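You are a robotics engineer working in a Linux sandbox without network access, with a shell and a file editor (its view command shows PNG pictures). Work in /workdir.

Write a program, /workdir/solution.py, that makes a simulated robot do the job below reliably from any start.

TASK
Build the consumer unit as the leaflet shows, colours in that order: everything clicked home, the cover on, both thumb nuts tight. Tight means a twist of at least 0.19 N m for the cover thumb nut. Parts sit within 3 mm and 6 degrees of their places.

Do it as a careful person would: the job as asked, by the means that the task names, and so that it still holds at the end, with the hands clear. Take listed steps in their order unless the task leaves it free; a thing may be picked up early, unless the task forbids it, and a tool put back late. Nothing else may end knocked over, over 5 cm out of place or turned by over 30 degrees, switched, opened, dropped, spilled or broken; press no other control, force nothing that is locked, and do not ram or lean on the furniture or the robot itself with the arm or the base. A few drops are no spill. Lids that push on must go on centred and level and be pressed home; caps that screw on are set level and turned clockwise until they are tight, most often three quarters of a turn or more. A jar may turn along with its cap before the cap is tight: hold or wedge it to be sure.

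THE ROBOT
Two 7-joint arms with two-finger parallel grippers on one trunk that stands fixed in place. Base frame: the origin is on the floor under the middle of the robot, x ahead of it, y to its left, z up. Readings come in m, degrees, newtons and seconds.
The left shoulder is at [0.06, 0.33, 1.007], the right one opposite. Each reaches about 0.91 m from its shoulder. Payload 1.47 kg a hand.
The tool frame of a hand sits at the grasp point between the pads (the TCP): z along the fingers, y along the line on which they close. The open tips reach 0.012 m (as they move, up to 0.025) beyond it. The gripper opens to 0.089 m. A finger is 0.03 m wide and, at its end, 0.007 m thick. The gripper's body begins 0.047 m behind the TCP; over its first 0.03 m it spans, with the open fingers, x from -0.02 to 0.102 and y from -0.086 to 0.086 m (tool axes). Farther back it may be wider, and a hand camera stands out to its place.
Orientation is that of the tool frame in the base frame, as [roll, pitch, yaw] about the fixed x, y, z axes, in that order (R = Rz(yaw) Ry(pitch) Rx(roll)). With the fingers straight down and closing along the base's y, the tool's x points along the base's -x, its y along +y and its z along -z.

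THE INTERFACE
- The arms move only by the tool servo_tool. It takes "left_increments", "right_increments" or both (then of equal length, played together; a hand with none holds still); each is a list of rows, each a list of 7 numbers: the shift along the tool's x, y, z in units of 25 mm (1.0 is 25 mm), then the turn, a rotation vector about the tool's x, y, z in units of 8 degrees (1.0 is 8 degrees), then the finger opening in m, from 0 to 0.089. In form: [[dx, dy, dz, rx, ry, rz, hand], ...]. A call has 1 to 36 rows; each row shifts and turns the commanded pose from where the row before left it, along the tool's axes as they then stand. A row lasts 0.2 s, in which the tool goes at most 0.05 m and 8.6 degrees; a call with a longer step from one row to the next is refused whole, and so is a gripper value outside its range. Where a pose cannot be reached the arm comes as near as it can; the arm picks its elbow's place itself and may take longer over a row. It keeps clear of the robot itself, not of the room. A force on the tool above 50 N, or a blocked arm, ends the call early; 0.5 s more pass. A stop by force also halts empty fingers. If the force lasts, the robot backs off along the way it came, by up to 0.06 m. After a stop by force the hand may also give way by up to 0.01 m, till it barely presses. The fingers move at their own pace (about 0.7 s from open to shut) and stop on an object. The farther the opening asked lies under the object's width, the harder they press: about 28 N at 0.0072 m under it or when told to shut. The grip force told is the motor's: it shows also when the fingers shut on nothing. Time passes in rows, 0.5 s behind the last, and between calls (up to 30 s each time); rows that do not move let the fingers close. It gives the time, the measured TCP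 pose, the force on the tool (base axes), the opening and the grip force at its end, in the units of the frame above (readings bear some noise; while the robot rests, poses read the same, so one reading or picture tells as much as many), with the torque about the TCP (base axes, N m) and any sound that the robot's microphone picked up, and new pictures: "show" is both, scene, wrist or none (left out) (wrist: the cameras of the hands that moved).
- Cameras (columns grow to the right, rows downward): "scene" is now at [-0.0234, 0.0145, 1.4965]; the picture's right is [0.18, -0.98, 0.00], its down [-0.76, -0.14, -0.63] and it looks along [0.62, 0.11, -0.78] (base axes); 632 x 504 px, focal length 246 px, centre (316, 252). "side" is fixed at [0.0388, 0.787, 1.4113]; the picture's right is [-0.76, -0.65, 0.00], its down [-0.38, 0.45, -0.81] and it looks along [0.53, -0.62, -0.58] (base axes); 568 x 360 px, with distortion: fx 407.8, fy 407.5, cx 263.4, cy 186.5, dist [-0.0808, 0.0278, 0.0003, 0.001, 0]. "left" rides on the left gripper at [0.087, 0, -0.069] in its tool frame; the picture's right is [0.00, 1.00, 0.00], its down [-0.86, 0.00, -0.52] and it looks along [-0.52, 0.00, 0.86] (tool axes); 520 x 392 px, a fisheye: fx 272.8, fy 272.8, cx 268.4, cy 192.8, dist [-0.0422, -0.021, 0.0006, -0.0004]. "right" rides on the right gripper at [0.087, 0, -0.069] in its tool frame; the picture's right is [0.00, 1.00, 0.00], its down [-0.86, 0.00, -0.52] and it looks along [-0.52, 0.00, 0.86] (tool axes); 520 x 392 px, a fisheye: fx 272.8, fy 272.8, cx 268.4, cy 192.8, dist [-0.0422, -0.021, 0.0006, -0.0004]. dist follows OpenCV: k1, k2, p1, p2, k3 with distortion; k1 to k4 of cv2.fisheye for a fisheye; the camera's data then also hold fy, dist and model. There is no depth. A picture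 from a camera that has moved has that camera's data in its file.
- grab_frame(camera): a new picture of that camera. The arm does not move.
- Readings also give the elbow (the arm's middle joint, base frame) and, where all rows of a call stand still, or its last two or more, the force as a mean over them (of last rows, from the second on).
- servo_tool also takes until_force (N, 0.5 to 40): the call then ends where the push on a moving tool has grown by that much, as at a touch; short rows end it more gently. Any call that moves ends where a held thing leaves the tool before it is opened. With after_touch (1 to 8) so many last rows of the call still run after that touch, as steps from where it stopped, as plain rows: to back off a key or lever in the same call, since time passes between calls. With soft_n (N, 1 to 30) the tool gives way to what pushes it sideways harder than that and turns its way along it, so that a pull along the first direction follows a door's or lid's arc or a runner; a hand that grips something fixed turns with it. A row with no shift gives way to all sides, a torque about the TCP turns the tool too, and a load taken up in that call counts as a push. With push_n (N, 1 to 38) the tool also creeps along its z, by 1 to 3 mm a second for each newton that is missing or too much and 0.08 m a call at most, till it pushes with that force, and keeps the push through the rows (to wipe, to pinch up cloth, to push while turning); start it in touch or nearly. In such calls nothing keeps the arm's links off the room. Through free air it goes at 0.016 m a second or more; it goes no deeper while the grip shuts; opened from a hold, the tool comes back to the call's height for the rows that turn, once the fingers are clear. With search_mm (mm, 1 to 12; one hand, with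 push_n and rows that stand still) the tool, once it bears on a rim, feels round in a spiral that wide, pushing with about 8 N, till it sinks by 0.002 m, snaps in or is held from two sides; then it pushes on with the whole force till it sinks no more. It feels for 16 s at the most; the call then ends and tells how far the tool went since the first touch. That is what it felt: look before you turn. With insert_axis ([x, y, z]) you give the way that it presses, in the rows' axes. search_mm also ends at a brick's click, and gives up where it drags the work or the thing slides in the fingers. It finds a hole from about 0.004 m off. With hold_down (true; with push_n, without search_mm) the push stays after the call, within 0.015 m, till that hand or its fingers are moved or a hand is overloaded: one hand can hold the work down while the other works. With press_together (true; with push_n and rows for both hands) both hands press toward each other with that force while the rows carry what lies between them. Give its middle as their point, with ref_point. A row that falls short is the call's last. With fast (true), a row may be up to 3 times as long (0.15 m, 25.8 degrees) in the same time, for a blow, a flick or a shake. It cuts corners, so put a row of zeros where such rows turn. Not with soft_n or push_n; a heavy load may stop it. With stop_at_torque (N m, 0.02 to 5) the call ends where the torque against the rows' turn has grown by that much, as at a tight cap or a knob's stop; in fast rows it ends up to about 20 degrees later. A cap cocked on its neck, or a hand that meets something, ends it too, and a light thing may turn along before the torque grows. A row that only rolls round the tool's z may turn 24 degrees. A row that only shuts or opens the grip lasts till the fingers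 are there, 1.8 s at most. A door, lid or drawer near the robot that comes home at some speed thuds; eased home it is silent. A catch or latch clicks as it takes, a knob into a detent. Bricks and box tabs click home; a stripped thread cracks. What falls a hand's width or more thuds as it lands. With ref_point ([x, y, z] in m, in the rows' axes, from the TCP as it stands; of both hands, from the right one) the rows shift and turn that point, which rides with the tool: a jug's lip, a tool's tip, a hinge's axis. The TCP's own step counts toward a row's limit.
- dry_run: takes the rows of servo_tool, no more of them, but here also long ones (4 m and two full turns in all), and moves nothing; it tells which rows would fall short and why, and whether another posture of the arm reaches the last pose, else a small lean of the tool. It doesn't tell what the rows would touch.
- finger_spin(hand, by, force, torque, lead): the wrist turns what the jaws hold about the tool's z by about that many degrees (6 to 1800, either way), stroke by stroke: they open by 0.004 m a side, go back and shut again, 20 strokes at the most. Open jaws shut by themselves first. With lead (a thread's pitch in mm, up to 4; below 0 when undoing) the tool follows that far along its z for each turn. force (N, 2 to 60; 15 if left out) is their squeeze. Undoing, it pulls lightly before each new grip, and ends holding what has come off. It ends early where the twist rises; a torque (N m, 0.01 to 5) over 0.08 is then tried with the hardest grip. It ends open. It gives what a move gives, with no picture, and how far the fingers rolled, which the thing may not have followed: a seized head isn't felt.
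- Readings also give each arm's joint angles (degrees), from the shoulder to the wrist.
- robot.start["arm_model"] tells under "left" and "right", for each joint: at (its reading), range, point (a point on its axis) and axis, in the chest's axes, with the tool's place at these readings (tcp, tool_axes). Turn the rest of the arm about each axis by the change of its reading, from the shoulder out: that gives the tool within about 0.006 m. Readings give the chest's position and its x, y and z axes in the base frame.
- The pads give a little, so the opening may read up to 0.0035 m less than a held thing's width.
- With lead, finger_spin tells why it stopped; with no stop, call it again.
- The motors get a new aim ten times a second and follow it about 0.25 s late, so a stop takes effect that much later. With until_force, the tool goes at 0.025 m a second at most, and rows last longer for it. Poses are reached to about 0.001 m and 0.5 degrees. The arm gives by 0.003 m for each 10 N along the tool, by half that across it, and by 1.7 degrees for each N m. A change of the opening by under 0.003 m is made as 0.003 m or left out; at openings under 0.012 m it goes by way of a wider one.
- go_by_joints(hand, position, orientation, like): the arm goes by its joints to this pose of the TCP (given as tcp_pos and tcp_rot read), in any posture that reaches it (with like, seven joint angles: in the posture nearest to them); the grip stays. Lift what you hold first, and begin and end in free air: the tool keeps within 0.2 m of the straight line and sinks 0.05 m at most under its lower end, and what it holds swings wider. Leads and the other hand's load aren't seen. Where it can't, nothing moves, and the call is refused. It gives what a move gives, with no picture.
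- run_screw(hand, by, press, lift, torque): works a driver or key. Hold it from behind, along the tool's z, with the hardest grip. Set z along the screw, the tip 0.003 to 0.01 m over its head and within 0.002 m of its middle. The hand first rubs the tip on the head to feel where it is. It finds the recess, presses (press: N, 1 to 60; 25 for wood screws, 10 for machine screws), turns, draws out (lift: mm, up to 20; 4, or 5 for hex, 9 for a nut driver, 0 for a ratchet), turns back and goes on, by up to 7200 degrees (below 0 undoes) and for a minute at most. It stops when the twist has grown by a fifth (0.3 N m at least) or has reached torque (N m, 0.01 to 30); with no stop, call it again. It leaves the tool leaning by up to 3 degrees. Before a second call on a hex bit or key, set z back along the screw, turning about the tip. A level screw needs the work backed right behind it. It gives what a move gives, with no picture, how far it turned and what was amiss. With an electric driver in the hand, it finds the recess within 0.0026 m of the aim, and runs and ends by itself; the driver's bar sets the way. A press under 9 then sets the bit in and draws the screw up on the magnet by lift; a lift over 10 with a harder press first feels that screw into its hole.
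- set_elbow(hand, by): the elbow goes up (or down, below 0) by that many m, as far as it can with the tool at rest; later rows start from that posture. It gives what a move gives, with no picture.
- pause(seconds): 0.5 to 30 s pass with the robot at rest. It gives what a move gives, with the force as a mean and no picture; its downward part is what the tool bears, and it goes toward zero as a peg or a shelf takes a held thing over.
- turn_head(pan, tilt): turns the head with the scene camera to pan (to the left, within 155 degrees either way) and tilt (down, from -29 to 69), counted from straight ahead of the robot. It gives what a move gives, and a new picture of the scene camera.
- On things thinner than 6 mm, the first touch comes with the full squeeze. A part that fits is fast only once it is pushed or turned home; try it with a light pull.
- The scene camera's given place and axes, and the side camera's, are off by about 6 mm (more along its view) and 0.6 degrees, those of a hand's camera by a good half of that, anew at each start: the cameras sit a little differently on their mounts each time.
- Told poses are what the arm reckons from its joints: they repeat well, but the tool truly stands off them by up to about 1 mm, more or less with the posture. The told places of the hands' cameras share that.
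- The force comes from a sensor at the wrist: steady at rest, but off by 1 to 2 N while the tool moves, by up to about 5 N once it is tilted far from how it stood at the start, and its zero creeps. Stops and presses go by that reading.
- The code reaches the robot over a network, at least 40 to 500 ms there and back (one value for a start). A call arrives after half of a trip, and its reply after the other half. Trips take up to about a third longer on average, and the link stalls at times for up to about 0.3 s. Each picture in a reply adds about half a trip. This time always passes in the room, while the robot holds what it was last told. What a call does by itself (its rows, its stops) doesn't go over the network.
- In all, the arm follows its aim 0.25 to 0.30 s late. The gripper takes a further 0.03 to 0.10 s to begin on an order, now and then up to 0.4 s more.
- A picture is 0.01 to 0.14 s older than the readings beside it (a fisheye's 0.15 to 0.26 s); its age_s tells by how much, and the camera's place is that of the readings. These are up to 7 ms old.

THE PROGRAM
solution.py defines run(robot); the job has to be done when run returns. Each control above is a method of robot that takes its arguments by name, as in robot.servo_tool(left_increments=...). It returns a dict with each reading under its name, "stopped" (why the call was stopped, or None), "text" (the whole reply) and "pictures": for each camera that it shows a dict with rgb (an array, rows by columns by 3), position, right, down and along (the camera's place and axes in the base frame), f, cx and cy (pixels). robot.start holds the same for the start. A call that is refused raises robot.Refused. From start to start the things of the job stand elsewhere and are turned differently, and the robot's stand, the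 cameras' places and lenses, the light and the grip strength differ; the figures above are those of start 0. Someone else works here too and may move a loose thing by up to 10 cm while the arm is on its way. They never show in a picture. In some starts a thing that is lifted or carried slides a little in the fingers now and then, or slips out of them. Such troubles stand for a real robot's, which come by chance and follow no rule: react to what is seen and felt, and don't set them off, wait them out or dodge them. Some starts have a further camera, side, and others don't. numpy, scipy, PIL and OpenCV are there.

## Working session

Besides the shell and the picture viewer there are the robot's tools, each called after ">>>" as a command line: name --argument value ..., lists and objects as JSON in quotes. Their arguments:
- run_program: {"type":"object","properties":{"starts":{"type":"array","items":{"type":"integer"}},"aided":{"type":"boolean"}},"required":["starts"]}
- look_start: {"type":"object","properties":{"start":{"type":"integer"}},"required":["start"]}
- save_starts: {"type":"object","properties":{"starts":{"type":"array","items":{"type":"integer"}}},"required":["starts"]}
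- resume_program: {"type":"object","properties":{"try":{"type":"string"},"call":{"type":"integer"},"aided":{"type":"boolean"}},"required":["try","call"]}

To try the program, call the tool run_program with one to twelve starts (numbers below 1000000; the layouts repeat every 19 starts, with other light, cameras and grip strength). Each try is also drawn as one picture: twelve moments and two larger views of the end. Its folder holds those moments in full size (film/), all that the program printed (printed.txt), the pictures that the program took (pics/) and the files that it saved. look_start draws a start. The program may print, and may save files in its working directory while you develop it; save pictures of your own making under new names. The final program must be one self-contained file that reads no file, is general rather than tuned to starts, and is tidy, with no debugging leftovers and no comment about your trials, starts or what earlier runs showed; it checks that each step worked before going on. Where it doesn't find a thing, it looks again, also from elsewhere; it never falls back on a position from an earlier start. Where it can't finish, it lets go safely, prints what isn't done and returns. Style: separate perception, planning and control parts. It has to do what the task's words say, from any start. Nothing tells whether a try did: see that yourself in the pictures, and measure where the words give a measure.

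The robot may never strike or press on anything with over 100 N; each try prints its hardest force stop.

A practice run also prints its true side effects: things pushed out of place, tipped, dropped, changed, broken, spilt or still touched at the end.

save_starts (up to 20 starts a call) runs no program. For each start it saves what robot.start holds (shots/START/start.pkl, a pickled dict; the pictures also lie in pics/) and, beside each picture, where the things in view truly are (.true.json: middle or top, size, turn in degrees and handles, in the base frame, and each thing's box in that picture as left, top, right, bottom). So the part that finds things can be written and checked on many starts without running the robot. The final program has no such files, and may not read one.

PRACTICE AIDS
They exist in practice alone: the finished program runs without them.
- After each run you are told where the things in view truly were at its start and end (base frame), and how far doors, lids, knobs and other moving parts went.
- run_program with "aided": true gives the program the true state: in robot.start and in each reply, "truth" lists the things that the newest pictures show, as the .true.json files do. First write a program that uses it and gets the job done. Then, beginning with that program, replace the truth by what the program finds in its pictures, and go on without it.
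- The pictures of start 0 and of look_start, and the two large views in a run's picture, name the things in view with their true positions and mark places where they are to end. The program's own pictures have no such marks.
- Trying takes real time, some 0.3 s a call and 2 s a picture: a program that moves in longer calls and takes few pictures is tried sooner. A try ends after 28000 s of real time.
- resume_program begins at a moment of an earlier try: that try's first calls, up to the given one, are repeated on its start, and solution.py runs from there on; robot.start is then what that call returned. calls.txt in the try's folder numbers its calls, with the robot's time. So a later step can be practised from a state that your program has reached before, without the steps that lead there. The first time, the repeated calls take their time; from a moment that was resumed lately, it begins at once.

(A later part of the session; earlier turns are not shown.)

```bash
cd /workdir && ls && wc -l src/*.py && cat src/a_geometry.py src/b_parts.py
```

```text
data
dev
pics
runs
shots
solution.py
src
start0
v
  182 src/a_geometry.py
  201 src/b_parts.py
  271 src/c_vision.py
  165 src/d_search.py
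  140 src/e_scene.py
  226 src/f_planning.py
  261 src/g_grasps.py
  208 src/h_control.py
  224 src/i_job.py
 1878 total
"""Assembles a consumer unit with a two-armed robot.

The file has five parts: geometry and part models, perception, planning, control, and the job itself.
Lengths are in millimetres, angles in degrees and poses are 4 x 4 matrices in the robot's base frame.
"""
import contextlib
import itertools
from dataclasses import dataclass
from functools import lru_cache

import cv2
import numpy as np
from scipy.spatial.transform import Rotation

# ======================================================================================================
# Geometry
# ======================================================================================================

X, Y, Z = np.eye(3)


def shift(x=0.0, y=0.0, z=0.0):
    pose = np.eye(4)
    pose[:3, 3] = x, y, z
    return pose


def turn(axis, degrees=1.0):
    pose = np.eye(4)
    pose[:3, :3] = Rotation.from_rotvec(np.asarray(axis, float) * degrees, degrees=True).as_matrix()
    return pose


def nudge(values):
    """The pose given by a shift (first three values) and a rotation vector (last three)."""
    return shift(*values[:3]) @ turn(values[3:])


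def pose_from(position, axes):
    """A pose from a position and nearly orthogonal axes (columns)."""
    u, _, vt = np.linalg.svd(axes)
    pose = shift(*position)
    pose[:3, :3] = u @ vt
    return pose


def invert(pose):
    return np.linalg.inv(pose)


def carry(pose, points):
    """Points given in the frame of a pose, in the frame that the pose is given in."""
    return points @ np.swapaxes(pose[..., :3, :3], -1, -2) + pose[..., None, :3, 3]


def unit(vectors):
    return vectors / (np.linalg.norm(vectors, axis=-1, keepdims=True) + 1e-12)


def rotation_vector(pose):
    return Rotation.from_matrix(pose[..., :3, :3]).as_rotvec(degrees=True)


def apart(a, b):
    """Distance and angle between two poses."""
    between = invert(a) @ b
    return np.linalg.norm(between[:3, 3]), np.linalg.norm(rotation_vector(between))


def raised(pose, height):
    return shift(z=height) @ pose


def spun(pose, degrees):
    """A pose turned about the vertical through its own origin."""
    return shift(*pose[:3, 3]) @ turn(Z, degrees) @ shift(*-pose[:3, 3]) @ pose


def grid(*axes):
    return np.stack(np.meshgrid(*axes, indexing='ij'), -1).reshape(-1, len(axes))


class Solid:
    """A convex solid of one colour between two parallel polygons with matching corners."""

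    def __init__(self, lower, upper, colour):
        self.lower, self.upper, self.colour = np.array(lower, float), np.array(upper, float), colour
        self.corners = np.vstack([self.lower, self.upper])
        self.centre = self.corners.mean(0)
        self.radius = np.linalg.norm(self.corners - self.centre, axis=1).max()
        rim = np.roll(self.lower, -1, 0) - self.lower
        cap = np.cross(rim[0], rim[1])
        normals = unit(np.vstack([np.cross(rim, self.upper - self.lower), cap, cap]))
        anchors = np.vstack([self.lower, self.lower[0], self.upper[0]])
        self.normals = normals * np.sign(((anchors - self.centre) * normals).sum(1))[:, None]
        self.offsets = (self.normals * anchors).sum(1)

    def moved(self, pose):
        return Solid(carry(pose, self.lower), carry(pose, self.upper), self.colour)

    def edges(self):
        pairs = [(ring, np.roll(ring, -1, 0)) for ring in (self.lower, self.upper)] + [(self.lower, self.upper)]
        return [edge for starts, ends in pairs for edge in zip(starts, ends)]

    def contains(self, points, margin=0.0):
        return (points @ self.normals.T < self.offsets + margin).all(-1)

    def cast(self, origins, rays):
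        """Distance along each ray to the solid (infinite where it misses) and the normal there."""
        speed = self.normals @ rays.T
        speed[np.abs(speed) < 1e-9] = 1e-9
        reach = (self.offsets[:, None] - self.normals @ np.atleast_2d(origins).T) / speed
        entering = np.where(speed < 0, reach, -np.inf)
        entry, leave = entering.max(0), np.where(speed > 0, reach, np.inf).min(0)
        return np.where((entry < leave) & (entry > 0), entry, np.inf), self.normals[entering.argmax(0)]


def box(xs, ys, zs, colour):
    """A box from its three ranges; a single number stands for the range from minus that to plus that."""
    (x0, x1), (y0, y1) = ((-r, r) if np.isscalar(r) else r for r in (xs, ys))
    return Solid(*([(x0, y0, z), (x1, y0, z), (x1, y1, z), (x0, y1, z)] for z in zs), colour)


def drum(radii, zs, colour, at=(0, 0)):
    """An upright cylinder, or a cone's frustum if two radii are given."""
    angles = np.arange(16) * np.pi / 8
    circle = np.c_[np.cos(angles), np.sin(angles)] * 1.013
    rings = [np.c_[circle * r + at, np.full(16, z)] for r, z in zip(np.broadcast_to(radii, 2), zs)]
    return Solid(*rings, colour)


def frame_of(outer, inner, zs, colour):
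    """Four boxes round a rectangular opening; both rectangles are given as (x0, x1, y0, y1)."""
    (x0, x1, y0, y1), (u0, u1, v0, v1) = outer, inner
    return [box((x0, x1), (y0, v0), zs, colour), box((x0, x1), (v1, y1), zs, colour),
            box((x0, u0), (y0, y1), zs, colour), box((u1, x1), (y0, y1), zs, colour)]


class Shape:
    """A union of solids."""

    def __init__(self, solids):
        self.solids = solids
        self.corners = np.vstack([solid.corners for solid in solids])
        self.centre = (self.corners.min(0) + self.corners.max(0)) / 2
        self.radius = np.linalg.norm(self.corners - self.centre, axis=1).max()

    @lru_cache(maxsize=None)
    def edge_samples(self, spacing):
        """Points on the edges and the edges' directions there."""
        points, directions = [], []
        for start, end in (edge for solid in self.solids for edge in solid.edges()):
            length = np.linalg.norm(end - start)
            if length > 0.8:
                count = max(1, round(length / spacing))
                points.append(start + np.outer((np.arange(count) + 0.5) / count, end - start))
                directions.append(np.tile((end - start) / length, (count, 1)))
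        return np.vstack(points), np.vstack(directions)

    def contains(self, points, margin=0.0):
        return np.any([solid.contains(points, margin) for solid in self.solids], 0)

    def cast(self, origin, rays):
        """Distance, colour and normal of the first surface on each ray from one origin."""
        depth, colour, normal = np.full(len(rays), np.inf), np.zeros(len(rays), int), np.zeros((len(rays), 3))
        near = rays_towards(self, origin, rays)
        near_rays = rays[near]
        for solid in self.solids if len(near) else ():
            aimed = near[rays_towards(solid, origin, near_rays)]
            distance, facing = solid.cast(origin, rays[aimed])
            first = distance < depth[aimed] - 1e-6
            hit = aimed[first]
            depth[hit], colour[hit], normal[hit] = distance[first], solid.colour, facing[first]
        return depth, colour, normal


def rays_towards(body, origin, rays):
    """Indices of the rays that meet a body's bounding sphere."""
    offset = body.centre - origin
    beyond = offset @ offset - body.radius ** 2
    return np.flatnonzero(rays @ offset > np.sqrt(beyond)) if beyond > 0 else np.arange(len(rays))


# ======================================================================================================
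# Part models. Each has its origin in the middle of its underside. Seen from the robot, the fitted unit
# has x to the right and y away.
# ======================================================================================================

(TABLE, WHITE, GREY, DARK, BLACK, SHADOW, RED, ORANGE, BRASS, YELLOW, LIME, GREEN, BLUE, PURPLE,
 COPPER) = range(15)

WAY_PITCH, RAIL_Y, FLOOR_Z, COVER_TOP = 18.0, -12.0, 7.6, 68.5
GROMMET_Z, BAR_Z, MODULE_Z, COVER_Z, BLANK_Z = 0.8, 7.6, 14.5, 26.4, 60.5
SHOULDER_Z, NOSE_Z, NOSE_Y = 49.5, 67.5, 22.4
GROMMET_HOLES = (-30.0, -75.0), (40.0, -75.0)
NEUTRAL_SEAT, EARTH_SEAT = (-78.0, 62.0), (28.0, 62.0)
STUDS = (-120.0, -72.0), (120.0, 66.0)
STUD_TOP = 78.5


def base_shape():
    solids = [box(145, 95, (0, FLOOR_Z), WHITE), *frame_of((-145, 145, -95, 95), (-142, 142, -92, 92), (0, 26), WHITE),
              box(117.3, (-29.5, 5.5), (FLOOR_Z, 18.5), GREY), box(115, (-20.8, -11.2), (18.5, 19), COPPER)]
    for side in (-1, 1):
        solids += [box(sorted((117.3 * side, 123.8 * side)), (-32, 8), (FLOOR_Z, 31), GREY),
                   box(sorted((145 * side, 163 * side)), 14, (0, 3), GREY)]
    for x, y in (NEUTRAL_SEAT, EARTH_SEAT):
        solids += frame_of((x - 43, x + 43, y - 10.4, y + 10.4), (x - 40.2, x + 40.2, y - 7.5, y + 7.5),
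                           (FLOOR_Z, 13), WHITE)
    for stud in STUDS:
        solids += [drum(6, (FLOOR_Z, 65.5), WHITE, stud), drum(2, (65.5, STUD_TOP), BRASS, stud)]
    return Shape(solids + [drum(9.6, (FLOOR_Z, FLOOR_Z + 0.1), SHADOW, hole) for hole in GROMMET_HOLES])


def cover_shape():
    outline = (-145, 145, -95, 95)
    return Shape(frame_of(outline, (-117.3, 117.3, -34.7, 11.2), (39, 42), WHITE)
                 + frame_of(outline, (-142, 142, -92, 92), (0, 42), WHITE)
                 + [drum(3, (42, 42.1), SHADOW, stud) for stud in STUDS])


def module_shape(width, colour, toggle):
    half = width / 2
    solids = [box(half, 41, (5.5, SHOULDER_Z), WHITE), box(half, (17.7, 41), (0, SHOULDER_Z), WHITE),
              box(half, (-41, -17.7), (0, SHOULDER_Z), WHITE), box(half - 0.3, NOSE_Y, (SHOULDER_Z, NOSE_Z), colour),
              box(half - 1.3, (8.3, 18.3), (NOSE_Z, NOSE_Z + 0.1), WHITE)]
    if toggle:
        return Shape(solids + [box(half - 2.8, (-14.5, -7.5), (NOSE_Z, 77), BLACK)])
    return Shape(solids + [box(6, (-14.5, -7.5), (NOSE_Z, NOSE_Z + 0.1), GREEN)])


def bar_shape(colour):
    return Shape([box(40, 7, (0, 14), colour), box(37, 4.5, (14, 22.5), BRASS)])


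def grommet_shape():
    return Shape([drum(9.3, (0, 7), BLACK), drum(13.4, (7, 15.5), BLACK), drum((13.4, 7), (15.5, 22), BLACK)])


def nut_shape():
    return Shape([drum(11.8, (0, 14), BRASS), drum(2.4, (14, 14.1), SHADOW)])


def blank_shape():
    return Shape([box(8.5, 22.2, (0, 8), GREY), box(8.6, 25.7, (8, 10), GREY), box(6.75, 13.5, (10, 19.8), GREY)])


def leaflet_shape():
    """The leaflet's stand, a leaning board on a floor flap, with the origin in the middle of its front edge."""
    ends = [[(x, 0, 0), (x, 4, 0), (x, 145, 265), (x, 141, 265)] for x in (-210, 210)]
    return Shape([Solid(*ends, WHITE), box(210, (0, 195), (0, 2), WHITE)])


def finger_reach(opening):
    """How far the fingertips reach beyond the grasp point; the fingers swing on 55 mm links."""
    return np.sqrt(55 ** 2 - (opening / 2 - 8) ** 2) - 29.1


@lru_cache(maxsize=64)
def finger_shape(opening, margin=0.0):
    """Both fingers with their links, in the tool frame."""
    tip, half, solids = finger_reach(opening), opening / 2, []
    for side in (-1, 1):
        def across(inner, outer):
            return sorted((side * (inner - margin), side * (outer + margin)))
        solids += [box(15 + margin, across(half, half + 7), (tip - 14 - margin, tip + margin), BLACK),
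                   box(16 + margin, across(half, half + 12.5), (tip - 42, tip - 14 + margin), BLACK)]
        rings = [[(x * (17 + margin), y, z) for x, y in zip((-1, 1, 1, -1), np.repeat(across(half, half + out), 2))]
                 for z, out in ((tip - 53, 49), (tip - 36, 16))]
        solids += [Solid(*rings, BLACK), box(17 + margin, across(min(half, 20), half + 49), (-70, tip - 53), BLACK)]
    return Shape(solids)


@dataclass(eq=False)
class Hold:
    """Two opposite faces that the pads can take, given as the box between them and the axis across them."""
    axis: int
    low: tuple
    high: tuple
    final: bool = False     # whether the part may be fitted by it
    cost: float = 0.0


@dataclass(eq=False)
class Fitting:
    """How a part goes to its place, in heights above that place."""
    entry: float            # where it is still free
    mouth: float = 0.0      # where it stops at the most if it is in the opening; zero if that cannot be felt
    sidestep: float = 0.0   # how far it keeps from its neighbour on its way down to the entry


@dataclass(eq=False)
class Kind:
    """What is known of a sort of part beforehand."""
    name: str
    shape: Shape
    holds: tuple = ()
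    fitting: Fitting = None
    symmetry: int = 360     # the turn about its own z that leaves it the same; 0 if it is round
    tilts: tuple = ()       # the turns from upright into the other ways in which it can lie

    def __post_init__(self):
        self.rests = []
        for tilt in (np.eye(4), *self.tilts):
            x, y, _ = carry(tilt, self.shape.centre)[0] * (tilt[2, 2] < 0.5)
            self.rests.append(shift(-x, -y, -carry(tilt, self.shape.corners)[:, 2].min()) @ tilt)


@dataclass(eq=False)
class Thing:
    """A part, or the leaflet, and where it is believed to be."""
    kind: Kind
    pose: np.ndarray = None
    fitted: bool = False

    def cast(self, origin, rays):
        local = invert(self.pose)
        return self.kind.shape.cast(local[:3, :3] @ origin + local[:3, 3], rays @ local[:3, :3].T)

    @property
    def centre(self):
        return carry(self.pose, self.kind.shape.centre)[0]

    @property
    def rest(self):
        """The index of the rest of its kind that it lies in."""
        return int(np.argmax([rest[2, :3] @ self.pose[2, :3] for rest in self.kind.rests]))


def module_kind(name, width, colour, toggle=True):
    half = width / 2
    holds = (Hold(1, (-half, -NOSE_Y, SHOULDER_Z), (half, NOSE_Y, NOSE_Z), final=True),
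             Hold(1, (-half, -41, 15), (half, 41, SHOULDER_Z), cost=0.3),
             Hold(0, (-half, -22, 30), (half, 22, NOSE_Z), cost=0.3),
             Hold(2, (-half, 24, 0), (half, 41, SHOULDER_Z), cost=1.5),
             Hold(2, (-half, -41, 0), (half, -24, SHOULDER_Z), cost=1.5))
    return Kind(name, module_shape(width, colour, toggle), holds, Fitting(15, sidestep=2.5), tilts=(turn(Y, 90), turn(Y, -90)))


def bar_kind(name, colour):
    holds = (Hold(1, (-22, -7, 0), (22, 7, 14), final=True),
             Hold(0, (-40, -7, 0), (40, 7, 14), final=True, cost=0.5),
             Hold(2, (-22, -4.5, 0), (22, 4.5, 24)))
    return Kind(name, bar_shape(colour), holds, Fitting(11, mouth=4.4), 180, (turn(X, 90),))


BASE = Kind('base', base_shape())
LEAFLET = Kind('leaflet', leaflet_shape())
COVER = Kind('cover', cover_shape(), (Hold(0, (117.3, -28, 12), (145, 8, 42), final=True),
                                      Hold(0, (-145, -28, 12), (-117.3, 8, 42)),
                                      Hold(1, (-16, -95, 12), (16, -34.7, 42))), Fitting(21))
MAIN_SWITCH = module_kind('main switch', 35.3, RED)
SURGE = module_kind('surge module', 17.6, ORANGE, toggle=False)
EARTH_LEAKAGE = module_kind('earth leakage module', 35.3, DARK)
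PURPLE_BREAKER = module_kind('purple breaker', 17.6, PURPLE)
BLUE_BREAKER = module_kind('blue breaker', 17.6, BLUE)
YELLOW_BREAKER = module_kind('yellow breaker', 17.6, YELLOW)
GREEN_BREAKER = module_kind('green breaker', 17.6, GREEN)
NEUTRAL_BAR = bar_kind('neutral bar', BLUE)
EARTH_BAR = bar_kind('earth bar', LIME)
GROMMET = Kind('cable grommet', grommet_shape(), (Hold(1, (-6, -13.4, 7), (6, 13.4, 15.5), final=True),), Fitting(12, mouth=5.9), 0)
NUT = Kind('thumb nut', nut_shape(), (Hold(1, (-6, -11.6, 1), (6, 11.6, 14), final=True),), Fitting(14), 0)
BLANK = Kind('blanking plate', blank_shape(), (Hold(1, (-6.75, -13.5, 10), (6.75, 13.5, 19.8), final=True),
                                               Hold(0, (-8.6, -20, 0), (8.6, 20, 10), cost=0.3),
                                               Hold(1, (-8.6, -25.7, 6), (8.6, 25.7, 10), cost=1.0)),
             Fitting(12, sidestep=1.0), 180)
MODULES = (MAIN_SWITCH, SURGE, EARTH_LEAKAGE, PURPLE_BREAKER, BLUE_BREAKER, YELLOW_BREAKER, GREEN_BREAKER)


def way(number, height):
    return shift(WAY_PITCH * (number - 7), RAIL_Y, height)


# The leaflet's steps in their order: each part and its place in the frame of the base.
BUILD = (*((GROMMET, shift(*hole, GROMMET_Z)) for hole in GROMMET_HOLES),
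         (NEUTRAL_BAR, shift(*NEUTRAL_SEAT, BAR_Z)), (EARTH_BAR, shift(*EARTH_SEAT, BAR_Z)),
         (MAIN_SWITCH, way(1.5, MODULE_Z)), (SURGE, way(3, MODULE_Z)), (EARTH_LEAKAGE, way(4.5, MODULE_Z)),
         (PURPLE_BREAKER, way(6, MODULE_Z)), (PURPLE_BREAKER, way(7, MODULE_Z)), (BLUE_BREAKER, way(8, MODULE_Z)),
         (YELLOW_BREAKER, way(9, MODULE_Z)), (GREEN_BREAKER, way(10, MODULE_Z)), (GREEN_BREAKER, way(11, MODULE_Z)),
         (COVER, shift(z=COVER_Z)),
         *((NUT, shift(*stud, COVER_TOP)) for stud in STUDS),
         (BLANK, way(12, BLANK_Z)), (BLANK, way(13, BLANK_Z)))
```

```bash
cd /workdir && cat src/h_control.py
```

```text
# ======================================================================================================
# Control: one hand
# ======================================================================================================

ROWS_PER_CALL, ROW_SHIFT, ROW_TURN, SQUEEZE = 36, 25.0, 8.0, 9.0


class Trouble(Exception):
    """A step did not go as planned."""


def subdivide(poses, stride, twist):
    """The same path in steps no longer than a stride and a twist. A repeated pose stays as a pause."""
    path = [poses[0]]
    for start, end in zip(poses, poses[1:]):
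        between, (distance, angle) = invert(start) @ end, apart(start, end)
        count = max(1, int(np.ceil(max(distance / stride, angle / twist) - 1e-6)))
        motion = np.append(between[:3, 3], rotation_vector(between))
        path += [start @ nudge(motion * (index + 1) / count) for index in range(count)]
    return path


class Hand:
    """An arm with its gripper and camera. Its aim is the commanded pose, its pose the measured one."""

    def __init__(self, robot, side, readings):
        self.robot, self.side, self.camera = robot, side, None
        self.note(readings)
        self.aim, self.opening = self.pose, self.gap

    def note(self, reply):
        position, angles, gap, self.force, self.torque, self.joints = (
            np.array(reply[f'{self.side}_{name}'])
            for name in ('tcp_pos', 'tcp_rot', 'finger_gap', 'ft_force', 'torque', 'joint angles'))
        self.pose = pose_from(position * 1000, Rotation.from_euler('xyz', angles, degrees=True).as_matrix())
        self.gap, lines = float(gap) * 1000, reply['text'].splitlines()
        self.stopped = reply['stopped'] or next((line for line in lines if 'out of reach' in line), None)
        self.clicked = any(line.startswith('heard') and ('snap' in line or 'click' in line) for line in lines)
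        return reply

    def height_over(self, pose):
        return self.pose[2, 3] - pose[2, 3]

    def increments(self, path):
        steps = [invert(start) @ end for start, end in zip(path, path[1:])]
        opening = float(np.clip(self.opening, 0, WIDEST_OPENING)) / 1000
        return {f'{self.side}_increments': [[*(step[:3, 3] / ROW_SHIFT).tolist(),
                                             *(rotation_vector(step) / ROW_TURN).tolist(), opening] for step in steps]}

    def follow(self, poses, stride=36.0, twist=7.5, **options):
        """Goes through some poses; returns whether it came to the end."""
        path, clicked = subdivide([self.aim, *poses], stride, twist), False
        for first in range(0, len(path) - 1, ROWS_PER_CALL):
            piece = path[first:first + ROWS_PER_CALL + 1]
            self.note(self.robot.servo_tool(**self.increments(piece), **options))
            clicked = self.clicked = clicked or self.clicked
            self.aim = self.pose if self.stopped else piece[-1]
            if self.stopped:
                return False
        return True

    def move(self, poses, stride=36.0, tolerance=2.0):
        """Goes through some poses in free air, and corrects what it misses the last one by."""
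        for tries_left in (2, 1, 0) if len(poses) else ():
            if not self.follow(poses, stride):
                raise Trouble(self.stopped)
            miss = max(apart(self.pose, self.aim) * np.array([1, 2]))
            if miss < (tolerance if tries_left else 3):
                return
            if not tries_left:
                raise Trouble('the hand does not get to its aim')
            poses, self.aim = [self.aim] * 2, self.pose

    def swing(self, tool, joints, splits=2):
        """Goes by its joints to a pose in a given posture; in halves if the robot refuses the whole way."""
        angles = Rotation.from_matrix(tool[:3, :3]).as_euler('xyz', degrees=True)
        try:
            self.note(self.robot.go_by_joints(hand=self.side, position=(tool[:3, 3] / 1000).tolist(),
                                              orientation=angles.tolist(), like=joints.tolist()))
        except self.robot.Refused as refusal:
            if not splits:
                raise Trouble(str(refusal)) from refusal
            halfway = (self.joints + joints) / 2
            self.swing(link_poses(self.side, halfway[None])[0, 7], halfway, splits - 1)
            self.swing(tool, joints, splits - 1)
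        self.aim = self.pose if self.stopped else tool
        if self.stopped:
            raise Trouble(self.stopped)

    def feel(self, poses, force, stride=5.0):
        """Goes through some poses till it meets a force; returns whether it did."""
        if not self.follow(poses, stride, until_force=force) and 'as much as was asked' not in self.stopped:
            raise Trouble(self.stopped)
        return bool(self.stopped)

    def set_fingers(self, opening):
        self.opening = opening
        self.follow([self.aim])

    def holds(self, width):
        return self.opening < width and abs(self.gap - width) < 2.5

    def snap(self):
        """A picture of the hand's camera, with the fingers' gap."""
        reply = self.note(self.robot.servo_tool(**self.increments([self.aim] * 3), show='wrist'))
        return reply['pictures'][self.side], self.gap

    def look(self):
        return View(self.camera, *self.snap())


# ======================================================================================================
# Control: taking parts, setting them down and fitting them
# ======================================================================================================

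SEARCH_OFFSETS = [np.array([np.cos(angle), np.sin(angle), 0]) * radius
                  for radius, count in ((0, 1), (2, 6)) for angle in np.arange(count) * 2 * np.pi / count]
FIRM_PUSH, TIGHT_TORQUE, THREAD_PITCH = 39.0, 0.27, 0.8


def pick_up(hand, way_down, width):
    """Lowers the open fingers round a part and squeezes it."""
    if hand.feel(way_down, 5) and hand.height_over(way_down[-1]) > 1.5:
        raise Trouble('the fingers met something on their way down')
    hand.set_fingers(width - SQUEEZE)
    if not hand.holds(width):
        raise Trouble('the fingers did not close on the part')


def set_down(hand, way_down):
    """Lowers a held part till it touches the table, which it should a little under the end of a way."""
    if not hand.feel(way_down, 5):
        hand.feel([raised(way_down[-1], -16)], 3, stride=1.5)
    elif hand.height_over(way_down[-1]) > 4:
        raise Trouble('something lies where the part was to be set down')


def click_home(hand, seat, fitting):
    """Pushes a held part down into its seat. Returns whether it clicked; if not, it is in the seat's mouth."""
    for offset in SEARCH_OFFSETS:
        above = shift(*offset) @ raised(seat, fitting.entry)
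        beyond = raised(above, -fitting.entry - 16)
        hand.move([above] * 2, stride=5, tolerance=0.9)
        if fitting.mouth:
            hand.feel([beyond], 14, stride=1.0)
        if not hand.clicked and (not fitting.mouth or hand.height_over(seat) < fitting.mouth):
            hand.feel([beyond], FIRM_PUSH, stride=1.0)
            if fitting.mouth:
                return hand.clicked
        if hand.clicked:
            return True
        hand.follow([raised(hand.aim, -hand.height_over(above))], stride=5)
    raise Trouble('the part does not click home')


def press_home(hand, tool):
    """Presses on a part with the shut fingers; tool is their pose when it is home."""
    above = raised(tool, 14)
    hand.move([raised(hand.aim, max(-hand.height_over(above), 0))])
    hand.set_fingers(0)
    hand.move([above], stride=5)
    hand.feel([raised(tool, -16)], FIRM_PUSH, stride=1.0)
    if not hand.clicked and abs(hand.height_over(tool)) > 1.5:
        raise Trouble('the part cannot be pressed home')


def lower_over(hand, seat, entry, slack):
    """Lowers a held part over what it has to slip over, feeling round if it comes to rest too high."""
    for offset in SEARCH_OFFSETS:
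        above = shift(*0.5 * offset) @ raised(seat, entry)
        hand.move([above] * 2, stride=5, tolerance=0.6)
        hand.feel([raised(above, -entry - 4)], 6, stride=1.5)
        if hand.height_over(seat) < slack:
            return
        hand.follow([raised(hand.aim, -hand.height_over(above))], stride=5)
    raise Trouble('the part does not go down to its place')


def screw_down(hand, seat, goal, width):
    """Sets a held nut on its stud and turns it clockwise, stroke by stroke, till it is tight."""
    def about_stud(pose, degrees, sink=0.0):
        return shift(*goal[:2, 3], -sink) @ turn(Z, degrees) @ shift(*-goal[:2, 3]) @ pose

    def arc(degrees, step, sink):
        shares = np.linspace(0, 1, 1 + int(np.ceil(abs(degrees) / step)))[1:]
        return [about_stud(hand.aim, degrees * share, sink * share) for share in shares]

    def twist():
        return hand.torque[2] + np.cross((hand.pose - goal)[:3, 3] / 1000, hand.force)[2]

    hand.follow(arc(NUT_STROKE / 2, 7, 0))
    lower_over(hand, about_stud(seat, NUT_STROKE / 2), 14, 7)
    for _ in range(40):
        start, idle = hand.aim, twist()
        if not hand.follow(arc(-NUT_STROKE, 4, THREAD_PITCH * NUT_STROKE / 360 + 0.6), stop_at_torque=0.12):
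            for _ in range(15):
                log('tight', round(twist() - idle, 3), str(hand.stopped)[:80], apart(start, hand.pose), hand.force)
                if twist() - idle > TIGHT_TORQUE:
                    return
                hand.follow(arc(-1.5, 1.5, 0) * 3)
        log('stroke', round(twist() - idle, 3), (hand.pose - start)[:3, 3], hand.force, hand.height_over(seat))
        turned = apart(start, hand.aim)[1]
        hand.set_fingers(opening_for(width))
        hand.follow(arc(turned, 7, -0.6))
        hand.set_fingers(width - SQUEEZE)
    raise Trouble('the nut does not get tight')
```

```bash
cd /workdir && cat src/i_job.py
```

```text
# ======================================================================================================
# The job
# ======================================================================================================

SURVEY = {'left': ((510, 470), (740, 420), (740, 140), (510, 270), (510, 70)),
          'right': ((510, -430), (740, -380), (740, -140), (510, -250), (510, -70))}
TALLEST_PART, STEPS_PER_PART = 84.0, 14


def viewpoint(side, target, distance, yaw=0.0, tilt=0.0):
    """The tool pose from which the camera looks at a point, or the nearest one within reach."""
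    tool = turn(Z, yaw) @ turn(Y, tilt) @ turn(X, 180)
    return within_reach(side, shift(*target - carry(tool @ CAMERA_ON_TOOL, distance * Z)[0]) @ tool, margin=10)


class Assembly:
    """Builds the unit, one step of the leaflet after the other. One hand works at a time; the other is parked."""

    def __init__(self, robot):
        readings = robot.pause(seconds=0.5)
        self.hands = {side: Hand(robot, side, readings) for side in SHOULDERS}
        self.scene = Scene()
        self.hand = None    # the hand at work
        self.held = None    # the step for which it has closed on a part

    # ------------------------------------------------------------------------------ moving about

    def airspace(self, opening=0, over_all=False):
        """The free air for the working hand with what it holds, also once its fingers are at another opening."""
        scene, held = self.scene, self.held
        load = [*hand_points(round(max(self.hand.opening, 0))), *hand_points(round(opening))]
        if held:
            load.append(carry(invert(held.grasp.tool), held.part.kind.shape.edge_samples(8)[0]))
        relief = Relief(scene.known(held and held.part), scene.table)
        return Airspace(self.hand.side, relief, scene.level + TALLEST_PART * over_all, np.vstack(load))

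    def fly(self, tool, airspace):
        flight = airspace.flight(self.hand.joints, self.hand.aim, tool)
        if flight is None:
            raise Trouble('there is no way through the air')
        up, joints, down = flight
        self.hand.move(up, stride=25)
        self.hand.swing(down[0], joints)
        self.hand.move(down[1:])

    def use(self, side):
        if self.hand is not self.hands[side]:
            self.park()
            self.hand = self.hands[side]
        return self.hand

    def park(self):
        if self.hand is not None:
            self.fly(PARKING[self.hand.side], self.airspace(over_all=True))
            self.hand = None

    # ------------------------------------------------------------------------------ looking

    def photograph(self, side, tools):
        hand, shots = self.use(side), []
        for tool in tools:
            self.fly(tool, self.airspace(over_all=True))
            if hand.opening > 0:
                hand.set_fingers(0)
            shots.append(hand.snap())
        hand.camera = hand.camera or Camera([picture for picture, _ in shots])
        return [View(hand.camera, *shot) for shot in shots]

    def overview(self, side, spots, yaw=0.0):
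        targets = [np.array([*spot, self.scene.level]) for spot in spots]
        return self.photograph(side, [viewpoint(side, target, 330, yaw, -31 * (yaw == 0)) for target in targets])

    def survey(self):
        """Looks at the whole table, and at the base from all round."""
        scene, views = self.scene, []
        for side, hand in self.hands.items():
            hand.swing(PARKING[side], Posture(side, PARKING[side]).joints())
        for side in SURVEY:
            views += self.overview(side, SURVEY[side])
        if not scene.find_base(views):
            raise Trouble('the base is not to be seen')
        for side in reversed(SURVEY):
            middle = scene.base.pose[:3, 3]
            bearing = np.degrees(np.arctan2(*(middle - SHOULDERS[side])[1::-1]))
            views += self.photograph(side, [viewpoint(side, middle, 270, bearing + roll) for roll in (-125, -50, 50, 125)])
        if not scene.calibrate(views):
            raise Trouble('the base does not look as it should')
        scene.find_missing(views)

    def find_again(self, thing):
        """Looks for a thing: round where it was last, then all over the table, then from other sides."""
        scene, views = self.scene, []
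        last = scene.lost.pop(thing, WORK_AREA.mean(0))
        spots = sorted(((side, spot) for side in SURVEY for spot in SURVEY[side]),
                       key=lambda item: np.linalg.norm(item[1] - last))
        for batch, yaw, area in ((spots[:3], 0, np.array([last - 170, last + 170])), (spots[3:], 0, WORK_AREA),
                                 (spots, 70, WORK_AREA), (spots, -70, WORK_AREA)):
            if thing.pose is not None:
                break
            for side in sorted({side for side, _ in batch}, key=lambda side: self.hands[side] is not self.hand):
                views += self.overview(side, [spot for owner, spot in batch if owner == side], yaw)
            scene.forget_gone(views)
            scene.find_missing(views, area)

    # ------------------------------------------------------------------------------ one step

    def take(self, step):
        """Looks at a part from close by and takes it. Returns False if things no longer lie as planned."""
        scene, part, grasp, hand = self.scene, step.part, step.grasp, self.use(step.side)
        before, opening = part.pose, opening_for(grasp.width)
        lookout = self.airspace(opening).above(step.source @ grasp.tool @ shift(z=-HOVER))
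        self.fly(lookout, self.airspace(opening, over_all=apart(hand.aim, lookout)[0] > 150))
        hand.set_fingers(opening)
        scene.check(hand.look(), part)
        if scene.lost or max(apart(before, part.pose)) > 4:
            return False
        tool, airspace = part.pose @ invert(before) @ step.source @ grasp.tool, self.airspace(opening)
        self.fly(airspace.above(tool), airspace)
        self.held = step
        pick_up(hand, airspace.way_down(hand.aim, tool), grasp.width)
        return True

    def carry_to(self, tool):
        """Carries the held part to above a pose of the tool, and returns the free air."""
        airspace = self.airspace()
        self.fly(airspace.above(tool), airspace)
        if not self.hand.holds(self.held.grasp.width):
            raise Trouble('the part has slipped out of the fingers')
        return airspace

    def let_go(self, pose):
        self.hand.set_fingers(opening_for(self.held.grasp.width))
        self.held.part.pose, self.held = pose, None

    def put_down(self, pose):
        tool = pose @ self.held.grasp.tool
        airspace = self.carry_to(tool)
        set_down(self.hand, airspace.way_down(self.hand.aim, raised(tool, 6)))
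        self.let_go(pose)

    def install(self, step):
        scene, hand, kind, fitting = self.scene, self.hand, step.part.kind, step.part.kind.fitting
        place = invert(scene.base.pose) @ step.target
        airspace = self.carry_to(step.target @ step.grasp.tool)
        view = hand.look()
        grip = scene.track_in_hand(step.part, view, step.grasp)
        scene.track_base(view)
        goal = scene.base.pose @ place
        seat = goal @ grip
        entry = shift(*fitting.sidestep * scene.base.pose[:3, 0]) @ raised(seat, fitting.entry)
        way_down = airspace.way_down(hand.aim, entry)
        hand.move(way_down[:1] * 2)
        if hand.feel(way_down, 6):
            raise Trouble('the part met something above its place')
        if kind is COVER:
            lower_over(hand, seat, fitting.entry, 3)
        elif kind is NUT:
            screw_down(hand, seat, goal, step.grasp.width)
        elif not click_home(hand, seat, fitting):
            self.let_go(goal)
            top = carry(goal, kind.shape.corners[:, 2].max() * Z)[0]
            press_home(hand, shift(*top - carry(seat, finger_reach(0) * Z)[0]) @ seat)
        step.part.fitted = True
        if self.held:
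            self.let_go(goal)

    def empty_hand(self):
        """After trouble: puts a part that is still held back where it came from, and has it looked for."""
        step, hand = self.held, self.hand
        if step is not None:
            if hand.holds(step.grasp.width):
                self.put_down(step.source)
            else:
                self.let_go(step.source if hand.opening > step.grasp.width else hand.pose @ invert(step.grasp.tool))
                airspace = self.airspace()
                hand.move(airspace.climb(hand.aim, airspace.above(hand.aim)[2, 3])[1:])
            self.scene.lose(step.part)

    # ------------------------------------------------------------------------------ the whole

    def fit(self, kind, place):
        """Brings one part of a kind to a place in the base, in as many steps as that takes."""
        scene, banned = self.scene, []
        for _ in range(STEPS_PER_PART):
            step = None
            try:
                self.empty_hand()
                while scene.lost:
                    self.find_again(next(iter(scene.lost)))
                if all(part.pose is None for part in scene.loose(kind)):
                    self.find_again(scene.loose(kind)[0])
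                step = choose_step(scene, kind, scene.base.pose @ place, banned)
                if step is None:
                    break
                if self.take(step):
                    if step.final:
                        return self.install(step)
                    self.put_down(step.target)
            except Trouble:
                if step is not None:
                    banned.append(step.source @ step.grasp.tool)
        raise Trouble(f'the {kind.name} could not be brought to its place')

    def build(self):
        if self.scene.table is None:
            self.survey()
        for kind, place in BUILD[len(BUILD) - len(self.scene.loose()):]:
            self.fit(kind, place)

    def stand_back(self):
        for action in (self.empty_hand, self.empty_hand, self.park):
            with contextlib.suppress(Trouble):
                action()


def run(robot):
    assembly = Assembly(robot)
    try:
        assembly.build()
    except Trouble as trouble:
        print(f'Stopped, as {trouble}. Not fitted:', ', '.join(part.kind.name for part in assembly.scene.loose()))
    assembly.stand_back()
```

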